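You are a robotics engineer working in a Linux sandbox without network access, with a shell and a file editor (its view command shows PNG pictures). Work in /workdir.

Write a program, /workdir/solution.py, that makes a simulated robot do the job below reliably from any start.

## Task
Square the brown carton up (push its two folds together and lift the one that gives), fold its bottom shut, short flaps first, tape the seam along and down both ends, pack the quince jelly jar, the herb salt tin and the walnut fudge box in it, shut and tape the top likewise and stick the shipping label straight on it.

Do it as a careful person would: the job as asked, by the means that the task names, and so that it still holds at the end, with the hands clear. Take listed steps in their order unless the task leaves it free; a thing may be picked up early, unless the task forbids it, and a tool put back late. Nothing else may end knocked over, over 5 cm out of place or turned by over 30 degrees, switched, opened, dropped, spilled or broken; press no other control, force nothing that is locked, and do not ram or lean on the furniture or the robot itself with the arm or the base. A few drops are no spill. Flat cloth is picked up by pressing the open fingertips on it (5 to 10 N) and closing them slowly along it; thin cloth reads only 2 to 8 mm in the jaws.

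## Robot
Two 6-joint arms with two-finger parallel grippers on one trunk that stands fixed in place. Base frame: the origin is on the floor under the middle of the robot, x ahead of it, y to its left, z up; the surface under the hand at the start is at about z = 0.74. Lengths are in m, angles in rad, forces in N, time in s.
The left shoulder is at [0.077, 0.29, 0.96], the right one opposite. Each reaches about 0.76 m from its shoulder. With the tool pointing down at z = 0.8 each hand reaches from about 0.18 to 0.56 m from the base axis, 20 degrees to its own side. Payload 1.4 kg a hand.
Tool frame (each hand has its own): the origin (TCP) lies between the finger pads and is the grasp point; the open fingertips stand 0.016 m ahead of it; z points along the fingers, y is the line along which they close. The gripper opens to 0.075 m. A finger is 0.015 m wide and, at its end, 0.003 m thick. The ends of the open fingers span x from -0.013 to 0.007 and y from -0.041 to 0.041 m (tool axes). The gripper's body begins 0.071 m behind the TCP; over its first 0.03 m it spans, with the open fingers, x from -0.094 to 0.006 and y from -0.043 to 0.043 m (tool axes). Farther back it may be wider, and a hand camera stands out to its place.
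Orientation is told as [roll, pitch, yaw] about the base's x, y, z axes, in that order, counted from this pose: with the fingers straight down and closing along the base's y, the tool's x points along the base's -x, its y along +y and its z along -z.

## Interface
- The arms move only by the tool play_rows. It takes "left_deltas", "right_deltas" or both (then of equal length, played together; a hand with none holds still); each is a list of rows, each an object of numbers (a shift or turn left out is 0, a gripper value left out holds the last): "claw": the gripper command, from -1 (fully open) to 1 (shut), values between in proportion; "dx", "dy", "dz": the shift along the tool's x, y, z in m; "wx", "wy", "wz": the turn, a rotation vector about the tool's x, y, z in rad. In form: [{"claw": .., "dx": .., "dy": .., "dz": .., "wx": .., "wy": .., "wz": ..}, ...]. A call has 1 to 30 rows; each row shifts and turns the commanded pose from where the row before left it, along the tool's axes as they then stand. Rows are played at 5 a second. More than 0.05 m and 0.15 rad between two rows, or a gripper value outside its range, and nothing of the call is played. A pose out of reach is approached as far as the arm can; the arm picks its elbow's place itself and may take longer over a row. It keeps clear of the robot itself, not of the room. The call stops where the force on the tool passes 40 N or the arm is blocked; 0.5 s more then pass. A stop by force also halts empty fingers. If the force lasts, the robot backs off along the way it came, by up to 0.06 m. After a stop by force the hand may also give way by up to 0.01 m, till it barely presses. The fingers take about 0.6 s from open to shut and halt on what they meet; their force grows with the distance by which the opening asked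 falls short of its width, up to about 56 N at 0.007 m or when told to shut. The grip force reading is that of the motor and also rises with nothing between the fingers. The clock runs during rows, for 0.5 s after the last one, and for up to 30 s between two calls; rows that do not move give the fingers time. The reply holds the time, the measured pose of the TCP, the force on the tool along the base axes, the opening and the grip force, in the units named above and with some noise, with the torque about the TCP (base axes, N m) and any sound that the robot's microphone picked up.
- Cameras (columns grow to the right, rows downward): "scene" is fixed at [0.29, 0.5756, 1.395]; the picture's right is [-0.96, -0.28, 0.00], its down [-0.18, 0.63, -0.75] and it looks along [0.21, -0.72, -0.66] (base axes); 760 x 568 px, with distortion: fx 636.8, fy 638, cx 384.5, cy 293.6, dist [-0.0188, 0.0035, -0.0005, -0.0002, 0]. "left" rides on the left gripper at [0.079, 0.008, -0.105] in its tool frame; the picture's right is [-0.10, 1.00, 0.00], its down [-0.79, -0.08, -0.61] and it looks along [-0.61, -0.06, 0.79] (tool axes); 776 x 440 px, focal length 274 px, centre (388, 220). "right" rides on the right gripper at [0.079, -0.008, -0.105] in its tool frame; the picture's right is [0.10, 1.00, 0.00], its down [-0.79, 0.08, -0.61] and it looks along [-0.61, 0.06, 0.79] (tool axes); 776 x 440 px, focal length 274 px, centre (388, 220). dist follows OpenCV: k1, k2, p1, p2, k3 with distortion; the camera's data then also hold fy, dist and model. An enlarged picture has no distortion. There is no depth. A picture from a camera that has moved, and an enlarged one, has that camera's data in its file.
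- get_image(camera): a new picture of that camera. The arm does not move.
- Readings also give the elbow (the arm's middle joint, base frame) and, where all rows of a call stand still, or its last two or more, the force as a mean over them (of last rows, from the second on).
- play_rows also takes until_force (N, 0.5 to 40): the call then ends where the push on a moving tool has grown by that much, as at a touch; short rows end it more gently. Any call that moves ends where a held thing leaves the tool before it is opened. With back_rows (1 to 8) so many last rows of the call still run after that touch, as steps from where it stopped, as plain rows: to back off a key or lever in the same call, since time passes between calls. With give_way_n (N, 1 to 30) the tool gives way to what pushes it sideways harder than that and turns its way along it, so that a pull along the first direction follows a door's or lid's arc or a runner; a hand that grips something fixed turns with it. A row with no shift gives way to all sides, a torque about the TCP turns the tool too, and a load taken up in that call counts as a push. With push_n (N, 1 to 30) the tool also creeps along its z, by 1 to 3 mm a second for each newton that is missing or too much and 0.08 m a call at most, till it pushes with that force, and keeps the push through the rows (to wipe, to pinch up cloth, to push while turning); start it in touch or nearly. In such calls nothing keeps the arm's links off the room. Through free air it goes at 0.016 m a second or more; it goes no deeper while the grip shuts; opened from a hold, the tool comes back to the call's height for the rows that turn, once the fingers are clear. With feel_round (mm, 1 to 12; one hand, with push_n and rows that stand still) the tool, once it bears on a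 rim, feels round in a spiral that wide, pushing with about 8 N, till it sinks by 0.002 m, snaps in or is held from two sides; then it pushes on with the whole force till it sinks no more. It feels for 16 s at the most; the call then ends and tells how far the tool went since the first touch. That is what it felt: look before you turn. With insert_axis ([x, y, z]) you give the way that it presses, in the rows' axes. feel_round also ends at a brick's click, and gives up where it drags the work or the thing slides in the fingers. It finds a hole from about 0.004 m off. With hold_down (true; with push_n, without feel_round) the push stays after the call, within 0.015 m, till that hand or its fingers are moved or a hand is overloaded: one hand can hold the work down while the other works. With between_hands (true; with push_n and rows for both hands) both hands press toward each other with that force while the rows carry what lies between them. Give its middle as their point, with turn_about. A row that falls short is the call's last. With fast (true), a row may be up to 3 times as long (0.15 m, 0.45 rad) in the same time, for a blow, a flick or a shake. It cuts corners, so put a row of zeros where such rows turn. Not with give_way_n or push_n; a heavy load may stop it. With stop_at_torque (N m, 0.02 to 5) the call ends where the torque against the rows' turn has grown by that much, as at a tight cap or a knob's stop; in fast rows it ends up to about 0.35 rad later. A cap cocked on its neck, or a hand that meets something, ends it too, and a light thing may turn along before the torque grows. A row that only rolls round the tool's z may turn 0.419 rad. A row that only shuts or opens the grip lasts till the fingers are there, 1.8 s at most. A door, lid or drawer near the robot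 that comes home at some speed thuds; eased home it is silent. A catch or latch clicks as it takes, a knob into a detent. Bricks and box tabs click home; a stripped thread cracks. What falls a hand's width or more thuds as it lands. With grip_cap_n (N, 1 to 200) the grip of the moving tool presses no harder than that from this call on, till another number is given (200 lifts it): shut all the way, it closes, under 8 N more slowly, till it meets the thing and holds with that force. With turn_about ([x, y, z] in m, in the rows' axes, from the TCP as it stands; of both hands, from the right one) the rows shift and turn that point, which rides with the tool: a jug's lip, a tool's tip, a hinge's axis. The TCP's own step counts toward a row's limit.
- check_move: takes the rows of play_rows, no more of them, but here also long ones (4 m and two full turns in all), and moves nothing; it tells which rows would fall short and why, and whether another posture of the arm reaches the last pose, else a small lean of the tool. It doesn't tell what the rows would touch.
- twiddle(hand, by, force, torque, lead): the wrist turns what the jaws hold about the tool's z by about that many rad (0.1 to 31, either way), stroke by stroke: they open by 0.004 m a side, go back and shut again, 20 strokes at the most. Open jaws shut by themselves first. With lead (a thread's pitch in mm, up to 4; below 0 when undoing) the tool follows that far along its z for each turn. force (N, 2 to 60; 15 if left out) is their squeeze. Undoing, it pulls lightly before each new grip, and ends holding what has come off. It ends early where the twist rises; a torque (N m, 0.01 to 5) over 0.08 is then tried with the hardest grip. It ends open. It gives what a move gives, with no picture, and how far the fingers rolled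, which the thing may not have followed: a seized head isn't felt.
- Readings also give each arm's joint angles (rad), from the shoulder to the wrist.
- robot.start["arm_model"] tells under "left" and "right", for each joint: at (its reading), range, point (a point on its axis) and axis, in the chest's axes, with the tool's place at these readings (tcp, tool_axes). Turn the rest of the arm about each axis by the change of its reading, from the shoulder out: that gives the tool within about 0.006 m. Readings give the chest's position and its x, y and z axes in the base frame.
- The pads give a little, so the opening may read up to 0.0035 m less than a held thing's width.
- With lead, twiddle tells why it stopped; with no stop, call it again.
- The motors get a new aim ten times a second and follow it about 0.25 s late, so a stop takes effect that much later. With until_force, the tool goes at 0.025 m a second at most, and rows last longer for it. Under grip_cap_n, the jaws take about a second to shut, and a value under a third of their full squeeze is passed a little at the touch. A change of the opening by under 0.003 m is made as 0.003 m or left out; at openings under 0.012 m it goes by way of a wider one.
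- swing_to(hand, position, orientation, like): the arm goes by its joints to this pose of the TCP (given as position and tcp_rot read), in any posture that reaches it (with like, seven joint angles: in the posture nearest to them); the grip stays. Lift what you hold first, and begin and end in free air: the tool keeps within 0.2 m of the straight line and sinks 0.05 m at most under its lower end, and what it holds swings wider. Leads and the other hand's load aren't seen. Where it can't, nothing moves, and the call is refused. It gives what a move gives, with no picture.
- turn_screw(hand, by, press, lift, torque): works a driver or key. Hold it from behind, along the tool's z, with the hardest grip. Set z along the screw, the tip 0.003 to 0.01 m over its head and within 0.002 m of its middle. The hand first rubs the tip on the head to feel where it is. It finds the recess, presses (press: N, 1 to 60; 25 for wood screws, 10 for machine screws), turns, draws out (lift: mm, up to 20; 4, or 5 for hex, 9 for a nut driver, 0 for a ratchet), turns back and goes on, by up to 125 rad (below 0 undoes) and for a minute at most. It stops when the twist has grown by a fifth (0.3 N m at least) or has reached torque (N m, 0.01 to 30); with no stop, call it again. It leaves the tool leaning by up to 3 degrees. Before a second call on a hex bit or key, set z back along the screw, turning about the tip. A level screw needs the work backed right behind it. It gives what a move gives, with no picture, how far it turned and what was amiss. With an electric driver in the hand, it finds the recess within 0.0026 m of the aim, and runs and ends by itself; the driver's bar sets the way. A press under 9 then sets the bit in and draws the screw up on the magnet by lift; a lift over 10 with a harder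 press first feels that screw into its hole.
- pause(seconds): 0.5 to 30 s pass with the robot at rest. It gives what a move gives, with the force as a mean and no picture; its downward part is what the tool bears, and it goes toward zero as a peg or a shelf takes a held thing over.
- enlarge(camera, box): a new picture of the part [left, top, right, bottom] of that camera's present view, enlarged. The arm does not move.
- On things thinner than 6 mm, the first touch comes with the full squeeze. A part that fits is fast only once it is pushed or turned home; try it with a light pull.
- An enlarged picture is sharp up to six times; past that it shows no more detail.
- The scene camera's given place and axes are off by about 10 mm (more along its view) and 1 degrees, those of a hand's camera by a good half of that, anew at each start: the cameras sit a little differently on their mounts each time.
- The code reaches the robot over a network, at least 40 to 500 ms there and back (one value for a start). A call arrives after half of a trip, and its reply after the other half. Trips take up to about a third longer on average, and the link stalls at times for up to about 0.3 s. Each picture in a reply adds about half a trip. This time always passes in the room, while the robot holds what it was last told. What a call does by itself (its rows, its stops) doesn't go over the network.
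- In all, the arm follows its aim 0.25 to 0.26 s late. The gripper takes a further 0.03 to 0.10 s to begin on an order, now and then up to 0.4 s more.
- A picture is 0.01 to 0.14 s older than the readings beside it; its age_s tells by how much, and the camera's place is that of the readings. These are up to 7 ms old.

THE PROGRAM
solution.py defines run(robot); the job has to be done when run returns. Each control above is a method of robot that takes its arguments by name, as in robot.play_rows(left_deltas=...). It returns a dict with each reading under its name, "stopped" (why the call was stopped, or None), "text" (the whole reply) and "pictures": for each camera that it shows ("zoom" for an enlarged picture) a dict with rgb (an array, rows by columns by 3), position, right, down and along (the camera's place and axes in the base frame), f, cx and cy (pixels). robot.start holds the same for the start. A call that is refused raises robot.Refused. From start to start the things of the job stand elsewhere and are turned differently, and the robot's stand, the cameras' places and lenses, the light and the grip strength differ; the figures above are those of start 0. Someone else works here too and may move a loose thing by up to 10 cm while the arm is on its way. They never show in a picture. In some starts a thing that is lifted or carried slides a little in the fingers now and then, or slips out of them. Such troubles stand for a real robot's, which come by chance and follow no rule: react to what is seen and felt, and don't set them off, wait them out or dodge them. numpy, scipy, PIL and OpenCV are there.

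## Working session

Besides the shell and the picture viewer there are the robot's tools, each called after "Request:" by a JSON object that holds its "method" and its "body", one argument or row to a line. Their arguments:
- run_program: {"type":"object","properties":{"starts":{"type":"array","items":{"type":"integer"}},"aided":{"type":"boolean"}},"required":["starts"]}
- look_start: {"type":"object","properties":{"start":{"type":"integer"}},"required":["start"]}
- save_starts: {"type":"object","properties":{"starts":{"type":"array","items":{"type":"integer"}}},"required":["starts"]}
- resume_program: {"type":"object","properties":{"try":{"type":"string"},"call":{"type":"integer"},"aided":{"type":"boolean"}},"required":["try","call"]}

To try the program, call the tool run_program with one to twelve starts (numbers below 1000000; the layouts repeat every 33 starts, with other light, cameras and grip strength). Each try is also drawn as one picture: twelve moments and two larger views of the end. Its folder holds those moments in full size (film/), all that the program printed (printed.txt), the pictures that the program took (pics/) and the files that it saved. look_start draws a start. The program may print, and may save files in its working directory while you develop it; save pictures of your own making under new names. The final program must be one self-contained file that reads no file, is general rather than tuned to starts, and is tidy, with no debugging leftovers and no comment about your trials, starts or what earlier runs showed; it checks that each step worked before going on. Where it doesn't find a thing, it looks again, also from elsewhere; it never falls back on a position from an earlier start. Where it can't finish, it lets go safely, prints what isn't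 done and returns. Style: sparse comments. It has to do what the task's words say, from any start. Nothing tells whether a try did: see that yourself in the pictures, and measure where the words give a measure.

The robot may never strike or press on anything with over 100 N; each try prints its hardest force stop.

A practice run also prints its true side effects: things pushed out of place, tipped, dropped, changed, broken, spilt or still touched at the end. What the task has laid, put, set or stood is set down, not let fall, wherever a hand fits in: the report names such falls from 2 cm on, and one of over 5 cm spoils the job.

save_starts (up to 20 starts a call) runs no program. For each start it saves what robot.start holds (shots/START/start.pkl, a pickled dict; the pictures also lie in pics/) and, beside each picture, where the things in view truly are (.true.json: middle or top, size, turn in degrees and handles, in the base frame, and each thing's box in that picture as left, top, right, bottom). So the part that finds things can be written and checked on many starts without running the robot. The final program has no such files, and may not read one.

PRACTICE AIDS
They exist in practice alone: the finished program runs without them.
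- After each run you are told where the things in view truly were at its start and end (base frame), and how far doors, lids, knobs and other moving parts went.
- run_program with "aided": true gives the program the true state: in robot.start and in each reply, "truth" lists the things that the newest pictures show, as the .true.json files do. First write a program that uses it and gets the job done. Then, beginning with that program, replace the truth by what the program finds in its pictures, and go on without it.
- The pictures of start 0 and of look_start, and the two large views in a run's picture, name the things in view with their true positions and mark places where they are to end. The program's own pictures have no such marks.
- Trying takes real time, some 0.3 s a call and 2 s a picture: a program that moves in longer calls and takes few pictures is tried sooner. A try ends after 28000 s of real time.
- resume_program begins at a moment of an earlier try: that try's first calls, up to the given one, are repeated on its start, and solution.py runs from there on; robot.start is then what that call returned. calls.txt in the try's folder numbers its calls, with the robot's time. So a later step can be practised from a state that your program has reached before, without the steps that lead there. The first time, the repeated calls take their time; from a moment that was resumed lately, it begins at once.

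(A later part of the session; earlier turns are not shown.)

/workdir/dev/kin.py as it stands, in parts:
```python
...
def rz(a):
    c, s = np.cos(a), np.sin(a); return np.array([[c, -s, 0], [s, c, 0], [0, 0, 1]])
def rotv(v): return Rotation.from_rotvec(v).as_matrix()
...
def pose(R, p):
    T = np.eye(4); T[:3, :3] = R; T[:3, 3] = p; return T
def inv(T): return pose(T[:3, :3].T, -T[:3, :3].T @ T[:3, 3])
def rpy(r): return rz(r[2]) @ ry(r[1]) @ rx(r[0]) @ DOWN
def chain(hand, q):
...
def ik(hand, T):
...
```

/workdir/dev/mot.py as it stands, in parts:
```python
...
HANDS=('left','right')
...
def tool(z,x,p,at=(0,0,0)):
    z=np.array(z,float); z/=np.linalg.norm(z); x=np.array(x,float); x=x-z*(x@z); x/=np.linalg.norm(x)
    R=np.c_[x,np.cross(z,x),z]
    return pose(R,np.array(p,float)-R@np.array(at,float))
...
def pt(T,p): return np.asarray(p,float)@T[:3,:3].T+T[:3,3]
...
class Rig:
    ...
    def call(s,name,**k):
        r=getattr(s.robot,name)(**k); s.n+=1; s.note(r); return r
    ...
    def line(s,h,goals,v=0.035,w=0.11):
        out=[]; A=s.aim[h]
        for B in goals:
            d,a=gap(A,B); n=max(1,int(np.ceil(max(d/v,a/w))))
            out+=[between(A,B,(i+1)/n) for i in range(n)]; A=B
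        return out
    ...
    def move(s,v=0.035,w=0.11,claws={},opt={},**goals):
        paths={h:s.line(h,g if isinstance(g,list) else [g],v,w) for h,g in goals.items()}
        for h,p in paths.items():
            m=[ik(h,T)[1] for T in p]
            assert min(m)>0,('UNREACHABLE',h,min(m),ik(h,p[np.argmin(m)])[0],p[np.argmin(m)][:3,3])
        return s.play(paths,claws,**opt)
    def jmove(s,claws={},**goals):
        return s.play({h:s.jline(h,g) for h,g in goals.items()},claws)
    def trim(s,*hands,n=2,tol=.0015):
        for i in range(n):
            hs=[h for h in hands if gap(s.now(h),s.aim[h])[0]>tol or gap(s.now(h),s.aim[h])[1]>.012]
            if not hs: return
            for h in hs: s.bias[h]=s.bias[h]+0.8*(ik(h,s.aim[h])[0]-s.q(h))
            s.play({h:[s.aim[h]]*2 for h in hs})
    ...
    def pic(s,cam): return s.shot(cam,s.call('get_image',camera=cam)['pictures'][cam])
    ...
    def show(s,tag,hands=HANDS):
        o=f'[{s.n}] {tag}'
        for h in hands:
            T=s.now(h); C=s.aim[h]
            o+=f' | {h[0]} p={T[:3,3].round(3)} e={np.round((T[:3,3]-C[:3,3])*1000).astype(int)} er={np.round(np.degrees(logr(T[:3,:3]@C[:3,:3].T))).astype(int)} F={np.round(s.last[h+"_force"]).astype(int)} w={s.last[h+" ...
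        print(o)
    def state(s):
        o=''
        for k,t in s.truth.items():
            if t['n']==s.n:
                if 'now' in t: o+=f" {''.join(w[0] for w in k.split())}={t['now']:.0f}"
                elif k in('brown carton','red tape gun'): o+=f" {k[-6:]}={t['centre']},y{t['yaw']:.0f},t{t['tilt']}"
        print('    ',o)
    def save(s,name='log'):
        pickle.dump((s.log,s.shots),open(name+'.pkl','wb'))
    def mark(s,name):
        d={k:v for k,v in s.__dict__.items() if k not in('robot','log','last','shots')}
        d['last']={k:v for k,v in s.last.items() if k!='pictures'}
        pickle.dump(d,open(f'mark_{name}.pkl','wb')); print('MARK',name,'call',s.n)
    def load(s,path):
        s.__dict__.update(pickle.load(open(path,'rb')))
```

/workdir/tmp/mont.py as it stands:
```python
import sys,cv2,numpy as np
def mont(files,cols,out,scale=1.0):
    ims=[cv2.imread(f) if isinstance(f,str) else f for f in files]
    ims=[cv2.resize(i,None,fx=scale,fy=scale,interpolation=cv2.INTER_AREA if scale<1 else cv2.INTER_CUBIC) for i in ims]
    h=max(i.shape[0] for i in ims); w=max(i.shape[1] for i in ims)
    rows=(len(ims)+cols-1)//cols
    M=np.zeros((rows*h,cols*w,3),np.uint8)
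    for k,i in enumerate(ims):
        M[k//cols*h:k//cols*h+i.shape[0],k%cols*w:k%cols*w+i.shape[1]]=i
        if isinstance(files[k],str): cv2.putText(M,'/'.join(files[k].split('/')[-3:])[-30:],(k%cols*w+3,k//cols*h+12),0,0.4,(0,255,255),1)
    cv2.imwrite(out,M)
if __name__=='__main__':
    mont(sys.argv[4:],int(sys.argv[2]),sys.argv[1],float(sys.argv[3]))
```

Request:
{"method": "run_program", "body": {
  "starts": [3]
}}

```text
start 3: the program ran to its end; ended at 92 s after 70 calls; force stops 0; side effects: none; picture: runs/008_start3/film.png
truly, at the start (base frame, m): brown carton middle [0.445, -0.167, 0.742], turned -90.0 degrees; quince jelly jar middle [0.446, 0.01, 0.777], turned -90.0 degrees; brown carton inside top [0.398, -0.167, 0.816], turned -90.0 degrees; herb salt tin middle [0.446, 0.11, 0.77], turned -90.0 degrees; walnut fudge box middle [0.317, 0.093, 0.758], turned 64.0 degrees; shipping label middle [0.559, 0.05, 0.815], turned -90.0 degrees; brown carton left bottom flap middle [0.359, -0.135, 0.748], turned to 0.0 degrees (shut 90.0, open 0.0); brown carton front bottom flap middle [0.355, -0.167, 0.742], turned to 0.0 degrees (shut 90.0, open 0.0); brown carton left wall middle [0.445, -0.135, 0.748], turned to 2.0 degrees (shut 90.0, open 0.0); brown carton back bottom flap middle [0.355, -0.312, 0.751], turned to 0.0 degrees (shut 90.0, open 0.0); brown carton right bottom flap middle [0.359, -0.345, 0.744], turned to -0.0 degrees (shut 90.0, open 0.0); brown carton back wall middle [0.445, -0.312, 0.751], turned to 178.0 degrees (shut 90.0, open 0.0); brown carton left top flap middle [0.532, -0.135, 0.748], turned to 0.0 degrees (shut 90.0, open 0.0); brown carton front top flap middle [0.536, -0.167, 0.742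], turned to 0.0 degrees (shut 90.0, open 0.0); brown carton right wall middle [0.445, -0.345, 0.744], turned to 2.0 degrees (shut 90.0, open 0.0); label stand middle [0.589, 0.05, 0.777], turned -90.0 degrees
truly, at the end (base frame, m): brown carton middle [0.445, -0.167, 0.742], turned -90.0 degrees; quince jelly jar middle [0.446, 0.01, 0.777], turned -90.0 degrees; brown carton inside top [0.398, -0.167, 0.816], turned -90.0 degrees; herb salt tin middle [0.446, 0.11, 0.77], turned -90.0 degrees; walnut fudge box middle [0.317, 0.093, 0.758], turned 64.0 degrees; shipping label middle [0.559, 0.05, 0.815], turned -90.0 degrees; label stand middle [0.589, 0.05, 0.777], turned -90.0 degrees; brown carton left wall middle [0.445, -0.135, 0.748], turned to 2.0 degrees (shut 90.0, open 0.0); brown carton left bottom flap middle [0.359, -0.135, 0.748], turned to 0.0 degrees (shut 90.0, open 0.0); brown carton left top flap middle [0.532, -0.135, 0.748], turned to 0.0 degrees (shut 90.0, open 0.0); brown carton front top flap middle [0.536, -0.167, 0.742], turned to 0.0 degrees (shut 90.0, open 0.0); brown carton front bottom flap middle [0.355, -0.167, 0.742], turned to 0.0 degrees (shut 90.0, open 0.0)
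truly, parts that move: brown carton left bottom flap turns from 90 (shut) to 0 (open) degrees: 0 at the start, 0 to 0 on the way, 0 at the end; brown carton front bottom flap turns from 90 (shut) to 0 (open) degrees: 0 at the start, 0 to 0 on the way, 0 at the end; brown carton left wall turns from 90 (shut) to 0 (open) degrees: 2 at the start, 2 to 2 on the way, 2 at the end; brown carton back bottom flap turns from 90 (shut) to 0 (open) degrees: 0 at the start, 0 to 0 on the way, 0 at the end; brown carton right bottom flap turns from 90 (shut) to 0 (open) degrees: -0 at the start, -0 to -0 on the way, -0 at the end; brown carton back wall turns from 90 (shut) to 0 (open) degrees: 178 at the start, 178 to 178 on the way, 178 at the end; brown carton left top flap turns from 90 (shut) to 0 (open) degrees: 0 at the start, 0 to 0 on the way, 0 at the end; brown carton front top flap turns from 90 (shut) to 0 (open) degrees: 0 at the start, 0 to 0 on the way, 0 at the end
1.075841981187971 [ 0.608  -0.7786 -0.1424] [ 0.4472 -0.8944  0.    ]
[1.   0.01 0.01]
[ 0.74  0.   -0.68]
[ 0.92 -0.38 -0.01]
[ 0.71 -0.7   0.01]
[ 0.41 -0.91 -0.  ]
[-0.02 -0.7  -0.72]
[-0.04 -1.    0.01]
[-0.34 -0.07 -0.94]
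[-0.38 -0.92 -0.02]
[-0.71 -0.7   0.02]
[-0.92 -0.4  -0.  ]
[-0.3   0.48 -0.83]
[-0.7  -0.01 -0.71]
```

```bash
cd /workdir; cat > tmp/carve.py <<'E'
import sys; sys.path.insert(0,'/workdir/dev')
from mot import *
import cv2
from mont import mont
L,S=pickle.load(open('/workdir/runs/008_start3/log.pkl','rb'))
ims=[]
for p in S:
    if p.get('claw')!=-1: continue
    im=p['rgb'][:,:,::-1].copy(); im=(255*(im/255.)**.6).astype(np.uint8)
    for P,c in (([0,.0375,.016],(0,255,0)),([0,-.0375,.016],(0,0,255)),([.079,-.008,-.105],(255,0,0))):
        X=pt(inv(p['T'])@p['hands']['right'],P); u=X[:2]/X[2]*p['f']+[p['cx'],p['cy']]; cv2.circle(im,tuple(u.astype(int)),3,c,-1)
    ims.append(im)
mont(ims[:12],4,'/workdir/tmp/a.png',0.62)
E
cd tmp; python3 carve.py
```

```text
(no output)
```

View /workdir/tmp/a.png

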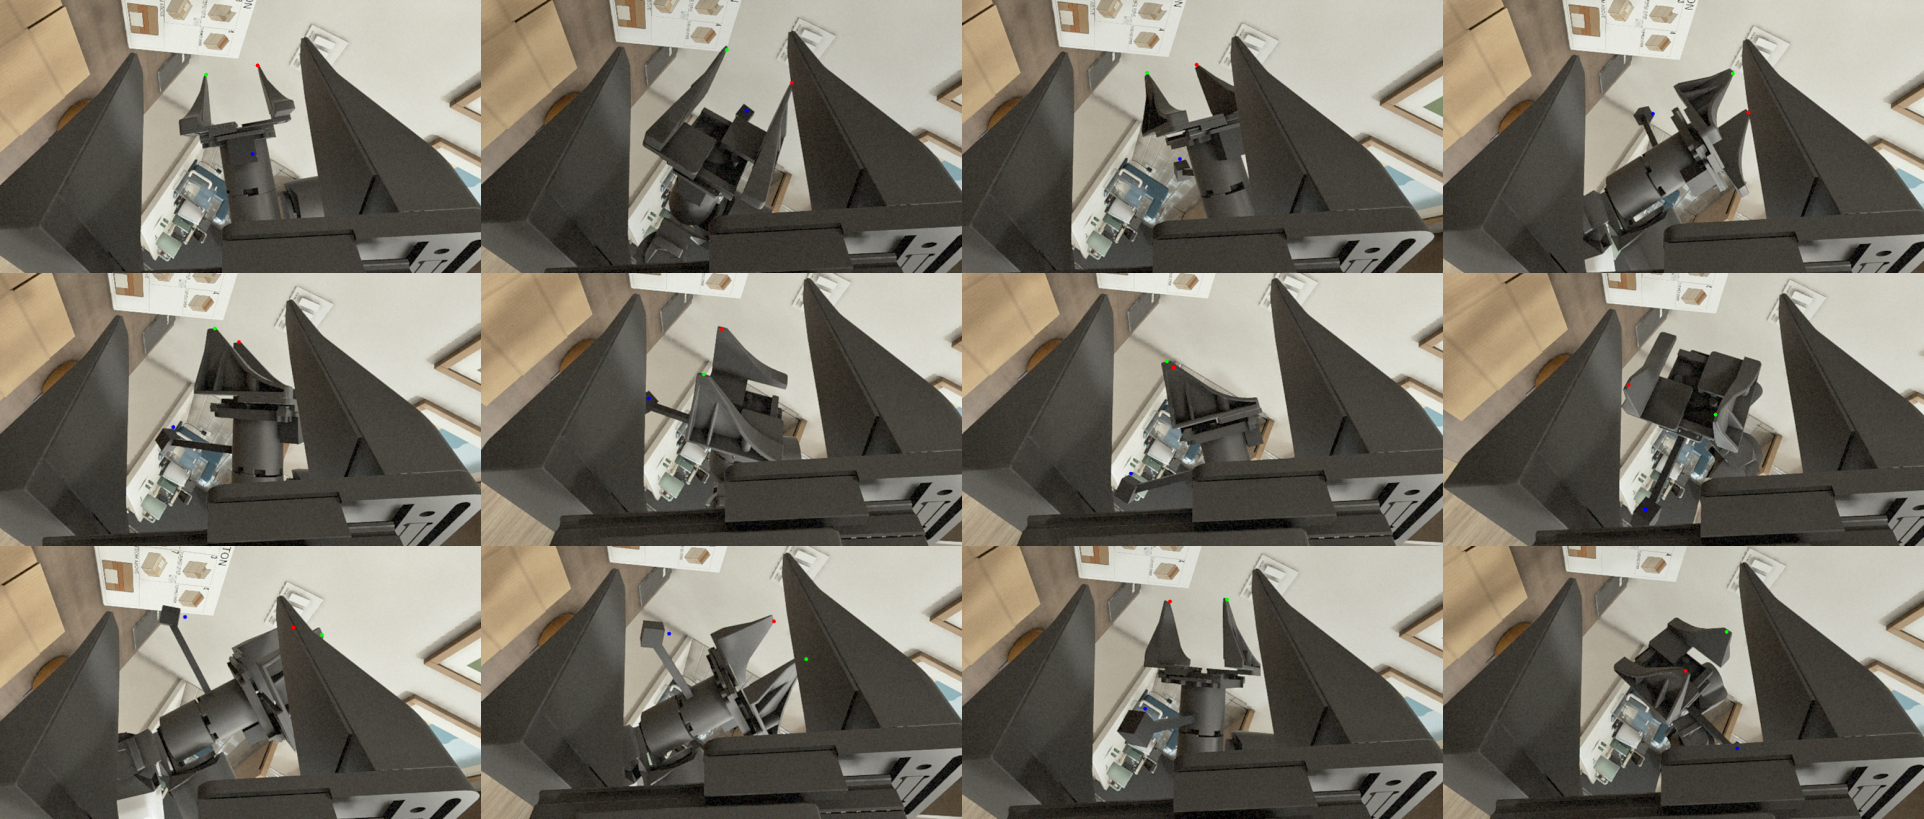

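```bash
cd /workdir; cat > tmp/carve2.py <<'E'
import sys; sys.path.insert(0,'/workdir/dev')
from mot import *
import cv2
from mont import mont
L,S=pickle.load(open('/workdir/runs/008_start3/log.pkl','rb'))
xs=np.arange(-.12,.12,.002);ys=np.arange(-.09,.09,.002);zs=np.arange(-.17,.03,.002)
G=np.stack(np.meshgrid(xs,ys,zs,indexing='ij'),-1).reshape(-1,3).astype(np.float32)
ims=[]
for claw in (-1,1):
    cnt=np.zeros(len(G),int)
    for p in S:
        if p.get('claw')!=claw: continue
        g=cv2.GaussianBlur(p['rgb'].max(2),(3,3),0)>125
        X=pt(inv(p['T'])@p['hands']['right'],G); u=np.round(X[:,:2]/X[:,2:]*p['f']+[p['cx'],p['cy']]).astype(int)
        ok=(u[:,0]>=0)&(u[:,1]>=0)&(u[:,0]<g.shape[1])&(u[:,1]<g.shape[0])
        cnt[ok]+=g[u[ok,1],u[ok,0]]
    V=(cnt<1).reshape(len(xs),len(ys),len(zs))
    for ax,(a,b) in ((1,(xs,zs)),(0,(ys,zs))):
        I=V.sum(ax).T[::-1]; im=np.where(I>0,160-np.clip(I*3,0,150),255).astype(np.uint8)
        im=cv2.cvtColor(cv2.resize(im,None,fx=5,fy=5,interpolation=0),8)
        for v in np.arange(-.16,.12,.02):
            x=int((v-a[0])/.002*5+2); y=int((b[-1]-v)/.002*5+2)
            cv2.line(im,(x,0),(x,999),(0,180,0),1);cv2.line(im,(0,y),(999,y),(0,180,0),1)
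            cv2.putText(im,f'{v*1000:.0f}',(x,10),0,.35,(0,0,255));cv2.putText(im,f'{v*1000:.0f}',(0,y),0,.35,(0,0,255))
        ims.append(im)
    for z in (.012,0,-.01,-.02,-.03,-.04,-.05,-.06,-.07):
        k=np.abs(zs-z).argmin(); sl=V[:,ys>=0,k]; 
        sl=sl&(np.abs(xs+.04)<.07)[:,None]
        if sl.any(): print(claw,z,'x',xs[sl.any(1)][[0,-1]].round(3),'y',ys[ys>=0][sl.any(0)][[0,-1]].round(3))
mont(ims,2,'/workdir/tmp/a.png',1)
E
cd tmp; python3 carve2.py
```

```text
-1 0.012 x [-0.004  0.   ] y [0.038 0.038]
-1 0 x [-0.016  0.006] y [0.038 0.042]
-1 -0.01 x [-0.026  0.006] y [0.036 0.044]
-1 -0.02 x [-0.036  0.006] y [0.036 0.05 ]
-1 -0.03 x [-0.05  0.01] y [0.036 0.056]
-1 -0.04 x [-0.066  0.01 ] y [0.038 0.06 ]
-1 -0.05 x [-0.086  0.008] y [0.032 0.064]
-1 -0.06 x [-0.094  0.006] y [0.028 0.076]
-1 -0.07 x [-0.098  0.006] y [0.    0.052]
1 0.012 x [0.    0.006] y [0.    0.004]
1 0 x [-0.018  0.008] y [0.    0.006]
1 -0.01 x [-0.028  0.008] y [0.    0.008]
1 -0.02 x [-0.038  0.008] y [0.    0.014]
1 -0.03 x [-0.048  0.008] y [0.   0.02]
1 -0.04 x [-0.062  0.014] y [0.    0.026]
1 -0.05 x [-0.09   0.008] y [0.    0.032]
1 -0.06 x [-0.094  0.012] y [0.    0.038]
1 -0.07 x [-0.102  0.016] y [0.    0.048]
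```

View /workdir/tmp/a.png

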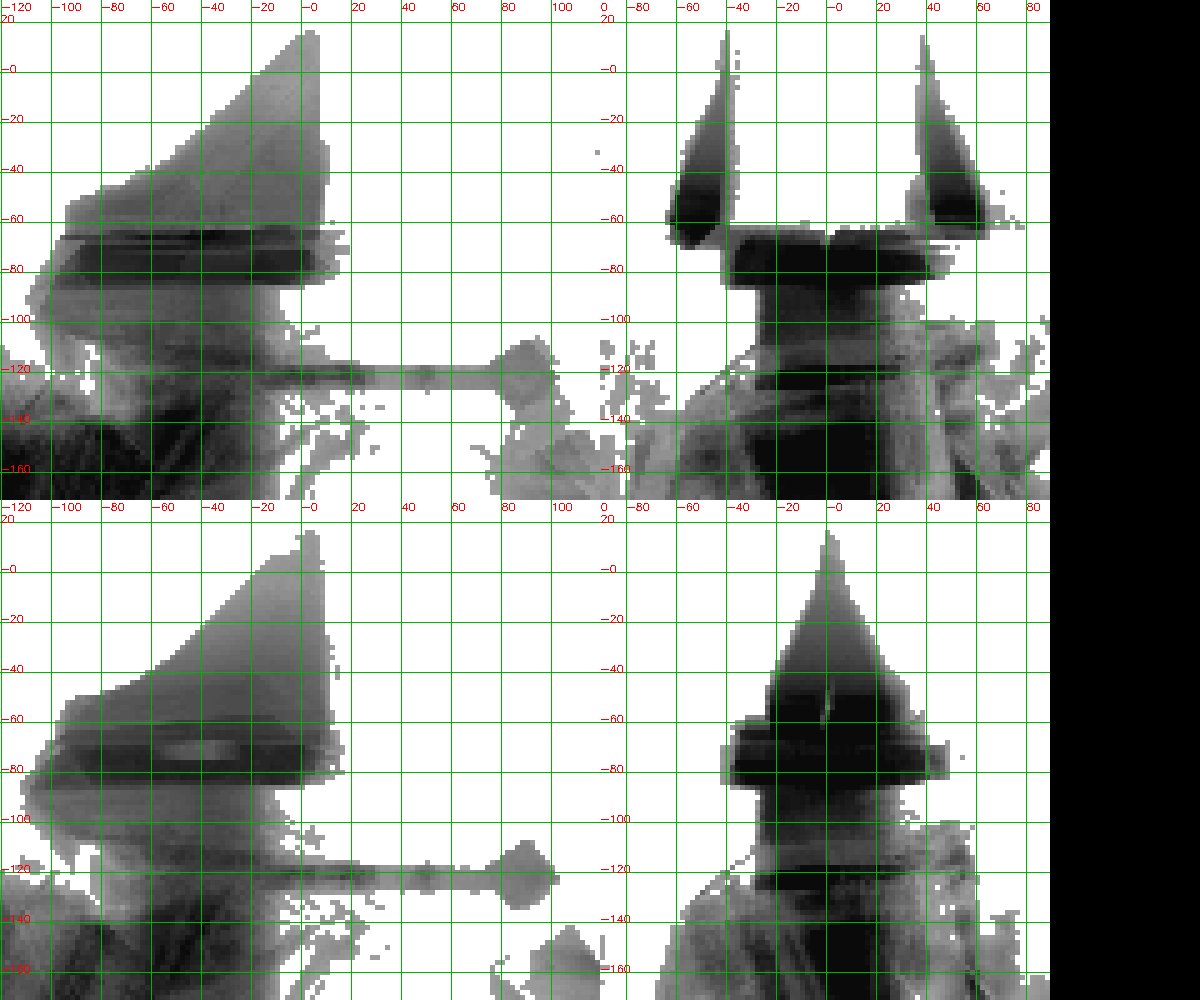

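```bash
cd /workdir
cat > solution.py <<'E'
import sys; sys.path.insert(0,'/workdir/dev')
from mot import *
def run(robot):
    g=Rig(robot); g.scene={k:v for k,v in robot.start['pictures']['scene'].items() if k!='rgb'}
    try: go(g)
    finally: g.save()
TP=(.003,0,.016)
def go(g):
    c=g.truth['brown carton']; C=pose(rz(np.radians(c['yaw'])),[*c['centre'][:2],.74])
    def L(x,y,z): return C@tool([.3,.25,-1],[-.7,-.7,0],[x,y,z],TP)
    def R(x,y,z,a=.3): return C@tool([-a,.1,-1],[0,-1,0],[x,y,z],TP)
    g.jmove(left=L(-.118,-.02,.1),right=R(.268,0,.1),claws={'left':1,'right':1})
    g.move(left=L(-.116,-.02,.02),right=R(.265,0,.02)); g.trim('left','right')
    g.move(left=L(-.114,-.02,.001),right=R(.262,0,.001),v=.008); g.show('down'); g.pic('scene'); g.state()
    g.move(left=L(-.109,-.02,.001),right=R(.246,0,.001),v=.005); g.show('push'); g.pic('scene'); g.state()
    for a in (8,20,40,60,80,90,100,110):
        t=np.radians(a); r=.145-.006
        g.move(right=R(.105+r*np.cos(t)+.006*np.sin(t),0,.002+r*np.sin(t)-.004*np.cos(t)),v=.01); g.show(f'arc{a}'); g.pic('scene'); g.state()
    g.mark('sq')
    for a in (100,90,80,70,60,50,30):
        t=np.radians(a); r=.145-.006
        g.move(right=R(.105+r*np.cos(t)+.006*np.sin(t),0,.002+r*np.sin(t)),v=.01); g.show(f'arc{a}'); g.pic('scene'); g.state()
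    g.call('pause',seconds=3); g.pic('scene'); g.state()
E
python3 dev/dry.py 3 | tail -2
```

```text
     
dry ok 33.10000000000001
```

Request:
{"method": "run_program", "body": {
  "starts": [3],
  "aided": true
}}

```text
start 3: the program ran to its end; ended at 40 s after 40 calls; force stops 0; side effects: none; picture: runs/009_start3/film.png
truly, at the start (base frame, m): brown carton middle [0.445, -0.167, 0.742], turned -90.0 degrees; quince jelly jar middle [0.446, 0.01, 0.777], turned -90.0 degrees; brown carton inside top [0.398, -0.167, 0.816], turned -90.0 degrees; herb salt tin middle [0.446, 0.11, 0.77], turned -90.0 degrees; walnut fudge box middle [0.317, 0.093, 0.758], turned 64.0 degrees; shipping label middle [0.559, 0.05, 0.815], turned -90.0 degrees; brown carton left bottom flap middle [0.359, -0.135, 0.748], turned to 0.0 degrees (shut 90.0, open 0.0); brown carton front bottom flap middle [0.355, -0.167, 0.742], turned to 0.0 degrees (shut 90.0, open 0.0); brown carton left wall middle [0.445, -0.135, 0.748], turned to 2.0 degrees (shut 90.0, open 0.0); brown carton back bottom flap middle [0.355, -0.312, 0.751], turned to 0.0 degrees (shut 90.0, open 0.0); brown carton right bottom flap middle [0.359, -0.345, 0.744], turned to -0.0 degrees (shut 90.0, open 0.0); brown carton back wall middle [0.445, -0.312, 0.751], turned to 178.0 degrees (shut 90.0, open 0.0); brown carton left top flap middle [0.532, -0.135, 0.748], turned to 0.0 degrees (shut 90.0, open 0.0); brown carton front top flap middle [0.536, -0.167, 0.742], turned to 0.0 degrees (shut 90.0, open 0.0); brown carton right wall middle [0.445, -0.345, 0.744], turned to 2.0 degrees (shut 90.0, open 0.0); label stand middle [0.589, 0.05, 0.777], turned -90.0 degrees
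truly, at the end (base frame, m): brown carton middle [0.446, -0.159, 0.742], turned -90.0 degrees; quince jelly jar middle [0.446, 0.01, 0.777], turned -90.0 degrees; brown carton inside top [0.399, -0.158, 0.816], turned -90.0 degrees; herb salt tin middle [0.446, 0.11, 0.77], turned -90.0 degrees; walnut fudge box middle [0.317, 0.093, 0.758], turned 64.0 degrees; shipping label middle [0.559, 0.05, 0.815], turned -90.0 degrees; brown carton left wall middle [0.446, -0.126, 0.748], turned to 2.0 degrees (shut 90.0, open 0.0); brown carton left bottom flap middle [0.36, -0.126, 0.748], turned to 0.0 degrees (shut 90.0, open 0.0); brown carton right wall middle [0.445, -0.336, 0.744], turned to 2.0 degrees (shut 90.0, open 0.0); brown carton back wall middle [0.445, -0.304, 0.751], turned to 178.0 degrees (shut 90.0, open 0.0); brown carton left top flap middle [0.532, -0.126, 0.748], turned to 0.0 degrees (shut 90.0, open 0.0); brown carton front bottom flap middle [0.356, -0.158, 0.742], turned to 0.0 degrees (shut 90.0, open 0.0); brown carton right bottom flap middle [0.359, -0.336, 0.744], turned to -0.0 degrees (shut 90.0, open 0.0); brown carton right top flap middle [0.532, -0.336, 0.744], turned to -0.0 degrees (shut 90.0, open 0.0); brown carton front top flap middle [0.536, -0.159, 0.742], turned to 0.0 degrees (shut 90.0, open 0.0); brown carton back bottom flap middle [0.355, -0.303, 0.751], turned to 0.0 degrees (shut 90.0, open 0.0)
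truly, parts that move: brown carton left bottom flap turns from 90 (shut) to 0 (open) degrees: 0 at the start, 0 to 0 on the way, 0 at the end; brown carton front bottom flap turns from 90 (shut) to 0 (open) degrees: 0 at the start, 0 to 0 on the way, 0 at the end; brown carton left wall turns from 90 (shut) to 0 (open) degrees: 2 at the start, 2 to 2 on the way, 2 at the end; brown carton back bottom flap turns from 90 (shut) to 0 (open) degrees: 0 at the start, 0 to 0 on the way, 0 at the end; brown carton right bottom flap turns from 90 (shut) to 0 (open) degrees: -0 at the start, -0 to -0 on the way, -0 at the end; brown carton back wall turns from 90 (shut) to 0 (open) degrees: 178 at the start, 178 to 178 on the way, 178 at the end; brown carton left top flap turns from 90 (shut) to 0 (open) degrees: 0 at the start, 0 to 0 on the way, 0 at the end; brown carton front top flap turns from 90 (shut) to 0 (open) degrees: 0 at the start, 0 to 0 on the way, 0 at the end
tf=0 ftf=0 rw=2 btf=0
[21] arc100 | l p=[ 0.427 -0.058  0.759] e=[ 4 -3  2] er=[-1 -1  0] F=[-4  5  1] w=0.0 | r p=[ 0.446 -0.258  0.888] e=[ 0  0 -7] er=[0 1 0] F=[ 7 -1  0] w=0.0
      carton=[0.446, -0.159, 0.742],y-90,t0 lbf=0 fbf=0 lw=2 bbf=0 rbf=-0 bw=178 ltf=0 ftf=0 rw=2 btf=0
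[23] arc110 | l p=[ 0.427 -0.058  0.759] e=[ 4 -2  2] er=[-1 -1  0] F=[-4  5  0] w=0.0 | r p=[ 0.447 -0.234  0.883] e=[ 0  1 -6] er=[0 1 0] F=[ 5 -1  0] w=0.0
      carton=[0.446, -0.159, 0.742],y-90,t0 lbf=0 fbf=0 lw=2 bbf=0 bw=178 ltf=0 ftf=0 rw=2 btf=0
MARK sq call 24
[25] arc100 | l p=[ 0.427 -0.058  0.759] e=[ 4 -3  2] er=[-1 -1  0] F=[-4  4  1] w=0.0 | r p=[ 0.447 -0.257  0.886] e=[ 1  1 -8] er=[0 1 0] F=[ 0  1 -2] w=0.0
      carton=[0.446, -0.159, 0.742],y-90,t0 lbf=0 fbf=0 lw=2 bbf=0 rbf=-0 bw=178 ltf=0 ftf=0 rw=2 btf=0
[27] arc90 | l p=[ 0.427 -0.058  0.759] e=[ 4 -3  2] er=[-1 -1  0] F=[-3  3  1] w=0.0 | r p=[ 0.448 -0.28   0.89 ] e=[ 1  2 -6] er=[0 0 0] F=[-3  0 -2] w=0.0
      carton=[0.446, -0.159, 0.742],y-90,t0 lbf=0 fbf=0 lw=2 bbf=0 rbf=-0 bw=178 ltf=0 ftf=0 rw=2 btf=0
[29] arc80 | l p=[ 0.427 -0.058  0.759] e=[ 4 -3  2] er=[-1 -1  0] F=[-4  3  1] w=0.0 | r p=[ 0.448 -0.304  0.893] e=[ 2  2 -2] er=[0 0 0] F=[-6  1 -1] w=0.0
      carton=[0.446, -0.159, 0.742],y-90,t0 lbf=0 fbf=0 lw=2 bbf=0 rbf=-0 bw=178 ltf=0 ftf=0 rw=2 btf=0
[31] arc70 | l p=[ 0.427 -0.058  0.759] e=[ 4 -3  2] er=[-1 -1  0] F=[-4  3  1] w=0.0 | r p=[ 0.448 -0.328  0.886] e=[ 2  1 -2] er=[0 0 0] F=[-6  2  0] w=0.0
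      carton=[0.446, -0.159, 0.742],y-90,t0 lbf=0 fbf=0 lw=2 bbf=0 bw=178 ltf=0 ftf=0 rw=2 rtf=-0 btf=0
[33] arc60 | l p=[ 0.427 -0.059  0.758] e=[ 4 -3  1] er=[-1 -1  0] F=[-2  3  1] w=0.0 | r p=[ 0.447 -0.35   0.876] e=[ 0  2 -2] er=[0 0 0] F=[-4  2  0] w=0.0
      carton=[0.446, -0.159, 0.742],y-90,t0 lbf=0 fbf=0 lw=2 bbf=0 rbf=-0 bw=178 ltf=0 ftf=0 rw=2 rtf=-0
[35] arc50 | l p=[ 0.427 -0.059  0.758] e=[ 4 -3  1] er=[-1 -1  0] F=[-4  3  1] w=0.0 | r p=[ 0.447 -0.367  0.862] e=[ 0  3 -2] er=[0 0 0] F=[-6  3  0] w=0.0
      carton=[0.446, -0.159, 0.742],y-90,t0 lbf=0 fbf=0 lw=2 bbf=0 rbf=-0 bw=178 ltf=0 ftf=0 rw=2 rtf=-0
[37] arc30 | l p=[ 0.427 -0.059  0.758] e=[ 4 -3  1] er=[-1 -1  0] F=[-3  4  1] w=0.0 | r p=[ 0.445 -0.398  0.825] e=[-2  2 -2] er=[0 1 0] F=[-5  2  0] w=0.0
      carton=[0.446, -0.159, 0.742],y-90,t0 lbf=0 fbf=0 lw=2 bbf=0 rbf=-0 bw=178 ltf=0 ftf=0 rw=2 rtf=-0
      carton=[0.446, -0.159, 0.742],y-90,t0 lbf=0 fbf=0 lw=2 bbf=0 rbf=-0 bw=178 ltf=0 ftf=0 rw=2 rtf=-0
```

```bash
cd /workdir; head -10 runs/009_start3/printed.txt | cut -c1-200; python3 tmp/mont.py tmp/a.png 3 0.8 $(ls runs/009_start3/pics/*scene.png | sed -n 2,4p)
```

```text
[5] down | l p=[ 0.425 -0.052  0.76 ] e=[ 2 -2  3] er=[-1  0  0] F=[0 0 1] w=0.0 | r p=[ 0.448 -0.434  0.757] e=[1 0 0] er=[0 0 0] F=[0 0 2] w=0.0
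      carton=[0.445, -0.167, 0.742],y-90,t0 lbf=0 fbf=0 lw=2 bbf=0 rbf=-0 bw=178 ltf=0 rw=2 pe gun=[0.464, -0.54, 0.769],y0,t0 btf=0
[7] push | l p=[ 0.427 -0.057  0.758] e=[ 4 -1  1] er=[-1 -1  0] F=[-6  5  2] w=0.0 | r p=[ 0.446 -0.419  0.75 ] e=[-1 -2 -7] er=[0 0 0] F=[ 5 -3  0] w=0.0
      carton=[0.446, -0.163, 0.743],y-90,t1 lbf=0 fbf=0 lw=2 bbf=0 rbf=-0 bw=178 ltf=0 rw=2 pe gun=[0.464, -0.54, 0.769],y0,t0 btf=0
[9] arc8 | l p=[ 0.427 -0.057  0.758] e=[ 4 -1  1] er=[-1 -1  0] F=[-5  5  1] w=0.0 | r p=[ 0.445 -0.414  0.764] e=[-1  1 -8] er=[0 0 0] F=[ 3 -2 -1] w=0.0
      carton=[0.446, -0.159, 0.742],y-90,t0 lbf=0 fbf=0 lw=2 bbf=0 rbf=-0 bw=178 ltf=0 rw=2 pe gun=[0.464, -0.54, 0.769],y0,t0 btf=0
[11] arc20 | l p=[ 0.427 -0.057  0.758] e=[ 4 -2  1] er=[-1 -1  0] F=[-5  5  2] w=0.0 | r p=[ 0.446 -0.408  0.792] e=[  0   2 -10] er=[0 0 0] F=[ 0  0 -1] w=0.0
      carton=[0.446, -0.159, 0.742],y-90,t0 lbf=0 fbf=0 lw=2 bbf=0 rbf=-0 bw=178 ltf=0 rw=2 pe gun=[0.464, -0.54, 0.769],y0,t0 rtf=-0
[13] arc40 | l p=[ 0.427 -0.057  0.758] e=[ 4 -2  1] er=[-1 -1  0] F=[-3  4  1] w=0.0 | r p=[ 0.446 -0.386  0.834] e=[  0   1 -10] er=[0 0 0] F=[ 0  0 -3] w=0.0
      carton=[0.446, -0.159, 0.742],y-90,t0 lbf=0 fbf=0 lw=2 bbf=0 rbf=-0 bw=178 ltf=0 ftf=0 rw=2 rtf=-0
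```

View /workdir/tmp/a.png

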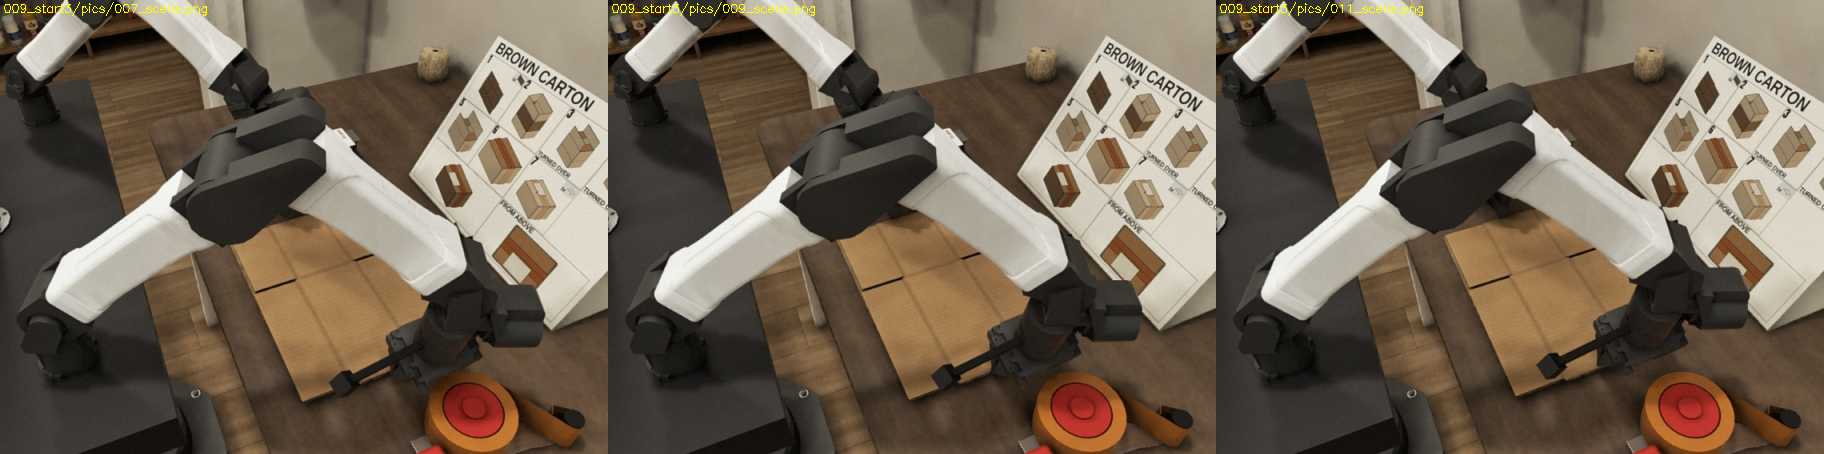

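```bash
cd /workdir; cat > tmp/t2.py <<'E'
import sys; sys.path.insert(0,'/workdir/dev')
from mot import *
def grav(h,q):
    T,pts,ax=chain(h,q)
    ms=[(1.3,(pts[1]+pts[2])/2,2),(1.0,(pts[2]+pts[3])/2,3),(.45,pts[3],4),(.4,pts[4],5),(.7,(T@[-.035,0,-.09,1])[:3],6)]
    tau=np.zeros(6)
    for m,p,k in ms:
        for j in range(k): tau[j]+=np.cross(p-pts[j],[0,0,-9.81*m])@ax[j]
    return tau
L=pickle.load(open('/workdir/runs/005_start3/log.pkl','rb'))
for h in HANDS:
    E=[];G=[];D=[];E0=[];V=[]
    prev=None
    for l in L:
        r=l['r']; q=ik(h,pose(rpy(r[h+'_tcp_rot']),r[h+'_position']))[0]; qc,m=ik(h,l['cmd'][h])
        if prev is not None and np.abs(qc-prev).max()>0.01: d=qc-prev; moved=True; e0=q-qc
        elif prev is not None and moved:
            E.append(q-qc);G.append(grav(h,q));D.append(d);E0.append(e0); moved=False
        else: moved=False
        prev=qc
    E=np.array(E);G=np.array(G);D=np.array(D);E0=np.array(E0)
    for j in range(6):
        ok=np.abs(D[:,j])>.05; d=np.sign(D[ok,j]); g=G[ok,j]-G[ok,j].mean()
        A=np.c_[np.ones(len(d)),d,g,g*d]; c=np.linalg.lstsq(A,E[ok,j],rcond=None)[0]
        print(h,j,c,'res',np.std(E[ok,j]-A@c).round(4),'first-second',((E0-E)[ok,j]*d).mean().round(4))
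    if h=='left':
        for j in (1,2): print(np.c_[D[:,j],E0[:,j]*1000,E[:,j]*1000,G[:,j]][np.argsort(D[:,j])].round(2).T)
E
python3 tmp/t2.py
```

```text
left 0 [ 0.0016 -0.0034  0.      0.    ] res 0.003 first-second -0.0013
left 1 [-0.0029 -0.0212  0.0005 -0.0006] res 0.0043 first-second -0.0024
left 2 [ 0.0105 -0.0125  0.0077 -0.0003] res 0.0073 first-second -0.0047
left 3 [-0.0025 -0.013   0.0036 -0.0109] res 0.0055 first-second -0.0155
left 4 [-0.0002 -0.0117  0.0154 -0.0049] res 0.0026 first-second -0.0102
left 5 [ 0.0003 -0.0098  0.0387  0.0126] res 0.0022 first-second -0.0302
[[ -0.52  -0.51  -0.42  -0.31  -0.31  -0.31  -0.28  -0.24  -0.2   -0.18  -0.04  -0.02   0.     0.1    0.11   0.19   0.23   0.25   0.26   0.29   0.32   0.42   0.57   0.6    0.61]
 [  6.87  20.6   20.77  24.15  21.24  19.85  21.89  15.44  19.83  17.35  21.17  -5.68 -24.67 -18.43 -33.06 -30.81 -24.63 -26.09 -15.28 -27.04 -31.47 -41.01 -27.32 -20.5  -29.98]
 [  7.35  16.45  17.04  21.12  18.11  18.54  21.95  13.9   19.1   16.46  21.87  -6.39 -24.34 -18.23 -26.67 -21.95 -22.83 -23.13 -15.32 -28.01 -30.67 -33.28 -26.03 -18.72 -25.05]
 [  6.63   6.95   8.     9.95   6.54   7.71   9.37   5.55  11.01  10.89   7.96  11.86  10.67   7.32   9.18  12.21   8.86  10.85  10.94   8.11  11.99   9.86  11.88  11.26  11.75]]
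[[ -1.03  -0.9   -0.7   -0.58  -0.48  -0.46  -0.42  -0.38  -0.33  -0.18  -0.11  -0.1   -0.04   0.03   0.05   0.08   0.2    0.37   0.43   0.45   0.64   0.67   0.68   0.75   0.76]
 [ 38.04  46.07  18.61  29.23  30.22  32.47  30.84  33.11  36.99  16.95  16.09  22.95  19.92  -8.69   2.74   1.37 -10.76 -13.46   3.63 -17.08 -14.65  -6.02 -12.51   6.13 -14.67]
 [ 21.65  36.89  15.47  23.19  26.57  30.82  24.74  16.01  38.03  14.31  16.26  22.04  19.65  -9.11   6.94   3.36  -8.04 -13.16   4.94  -6.75  -5.66  -1.17  -7.2    6.99 -12.29]
 [  5.48   5.57   5.5    5.59   5.29   5.7    5.74   5.83   5.59   5.19   5.61   5.47   5.27   5.67   5.52   5.32   5.01   5.64   5.62   5.57   5.27   5.47   4.93   5.2    5.08]]
right 0 [ 0.0011 -0.0052  0.      0.    ] res 0.0031 first-second -0.0021
right 1 [ 0.0025 -0.0173  0.0013 -0.0015] res 0.0039 first-second -0.0025
right 2 [ 0.0003 -0.0148  0.002  -0.0009] res 0.0054 first-second -0.0039
right 3 [ 0.002  -0.0119 -0.003  -0.0107] res 0.0043 first-second -0.0177
right 4 [-0.0001 -0.0107  0.0169  0.007 ] res 0.0024 first-second -0.012
right 5 [ 0.002  -0.008  -0.011  -0.0103] res 0.0028 first-second -0.0309
```

```bash
cd /workdir/tmp; cat > t3.py <<'E'
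import sys; sys.path.insert(0,'/workdir/dev')
from mot import *
import cv2
C,X,ci,pi,uv,e=pickle.load(open('../runs/005_start3/ba.pkl','rb'))
x=np.array([0.0005,-0.0064,-0.0077,-0.0011,-0.0011,0.0347,-0.0065])
X=(1+x[6])*(X-[.4,0,.9])@rotv(x[3:6]).T+x[:3]+[.4,0,.9]
n=np.bincount(pi[e<1],minlength=len(X)); X=X[n>=3]
print(len(X),np.histogram(X[:,2],bins=[-.1,-.03,-.01,.01,.03,.7,.72,.73,.735,.738,.741,.744,.747,.75,.753,.756,.76,.8,1.2])[0])
im=np.full((900,700,3),255,np.uint8)
for p in X:
    if .72<p[2]<.76:
        c=cv2.applyColorMap(np.uint8([[np.clip((p[2]-.73)/.03*255,0,255)]]),cv2.COLORMAP_JET)[0,0]
        cv2.putText(im,f'{(p[2]-.74)*1000:.0f}',(int((p[0]-.15)*1000),int((.3-p[1])*1000)),0,.35,c.tolist())
cv2.rectangle(im,(int((.445-.126-.15)*1000),int((.3+.062)*1000)),(int((.445+.126-.15)*1000),int((.3+.417)*1000)),(0,0,0))
cv2.imwrite('a.png',im)
E
python3 t3.py
```

```text
1113 [  3  21 102  30  27   2  24  21  21  30  51  37  11   6   3   4 113 604]
```

View /workdir/tmp/a.png

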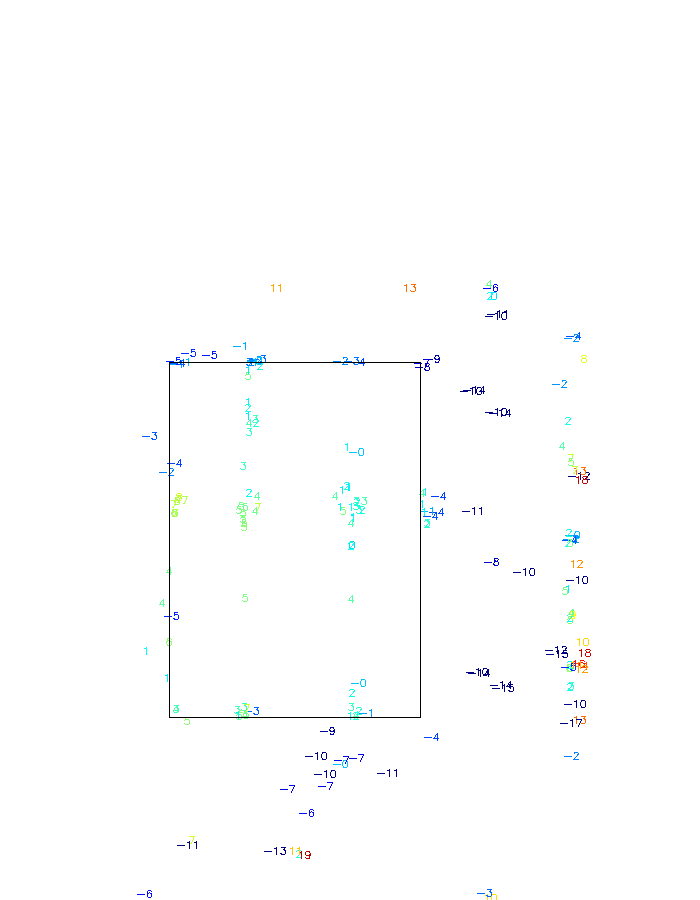

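```bash
cd /workdir; cat > dev/vis.py <<'E'
import cv2
from scipy.ndimage import map_coordinates
from mot import *
TABLE=0.74
def project(p,X,T=None):
    Y=pt(inv(p['T'] if T is None else T),X); z=np.maximum(Y[...,2:],1e-3)
    return Y[...,:2]/z*p['f']+[p['cx'],p['cy']]
def rays(p,uv,T=None):
    T=p['T'] if T is None else T; uv=np.asarray(uv,float)
    d=np.concatenate([(uv-[p['cx'],p['cy']])/p['f'],np.ones(uv.shape[:-1]+(1,))],-1)
    return d@T[:3,:3].T
def onplane(p,uv,z):
    d=rays(p,uv); o=p['T'][:3,3]; return o+d*((z-o[2])/np.minimum(d[...,2:],-1e-3))
def undist(p):
    if p.get('dist') is None: return p
    K=np.array([[p['f'],0,p['cx']],[0,p.get('fy',p['f']),p['cy']],[0,0,1]]); K2=K.copy(); K2[1,1]=p['f']
    q=dict(p); q['rgb']=cv2.undistort(p['rgb'],K,np.array(p['dist'],float),None,K2); q['dist']=None; return q
def topdown(p,z,box,res=.002):
    xs=np.arange(box[0],box[2],res); ys=np.arange(box[1],box[3],res)
    G=np.stack(np.broadcast_arrays(xs[:,None],ys[None],z),-1); uv=project(p,G).astype(np.float32)
    return cv2.remap(p['rgb'],uv[...,0],uv[...,1],cv2.INTER_LINEAR)
E
cat > tmp/t4.py <<'E'
import sys; sys.path.insert(0,'/workdir/dev')
from vis import *
from mont import mont
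pics,truth,st=pickle.load(open('../runs/005_start3/pics.pkl','rb'))
C,X,ci,pi,uv,e=pickle.load(open('../runs/005_start3/ba.pkl','rb'))
x=np.array([0.0005,-0.0064,-0.0077,-0.0011,-0.0011,0.0347,-0.0065])
acc=[]
for (h,n,p,l),c in zip(pics,C):
    p['T']=pose(rotv(x[3:6])@c[:3,:3],(1+x[6])*rotv(x[3:6])@(c[:3,3]-[.4,0,.9])+x[:3]+[.4,0,.9])
    xs=np.arange(.3,.6,.0005); ys=np.arange(-.44,-.04,.0005)
    G=np.stack(np.broadcast_arrays(xs[:,None],ys[None],0.),-1).copy(); G[...,2]=.7435-(G[...,0]-.445)*.02-np.clip(G[...,1]+.207,0,1)*.035
    u=project(p,G).astype(np.float32); im=cv2.remap(p['rgb'],u[...,0],u[...,1],cv2.INTER_CUBIC).astype(np.float32)
    m=cv2.remap((np.mgrid[:440,:776][0]<180).astype(np.uint8),u[...,0],u[...,1],0); im[m==0]=np.nan; acc.append(im)
M=np.nan_to_num(np.nanmedian(np.array(acc),0)).astype(np.uint8)[::-1,::-1,::-1]
M=cv2.resize(M,None,fx=1.6,fy=1.6,interpolation=cv2.INTER_CUBIC)
for v in np.arange(-.12,.27,.02):
    px=int((v+.127)*3200); cv2.line(M,(px,0),(px,15),(0,255,0)); cv2.putText(M,f'{v*1000:.0f}',(px,25),0,.4,(0,255,0))
for v in np.arange(-.14,.15,.02):
    py=int((.155-v)*3200); cv2.line(M,(0,py),(15,py),(0,255,0)); cv2.putText(M,f'{v*1000:.0f}',(15,py),0,.4,(0,255,0))
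cv2.imwrite('a.png',M)
E
cd tmp; python3 t4.py 2>/dev/null
```

```text
(no output)
```

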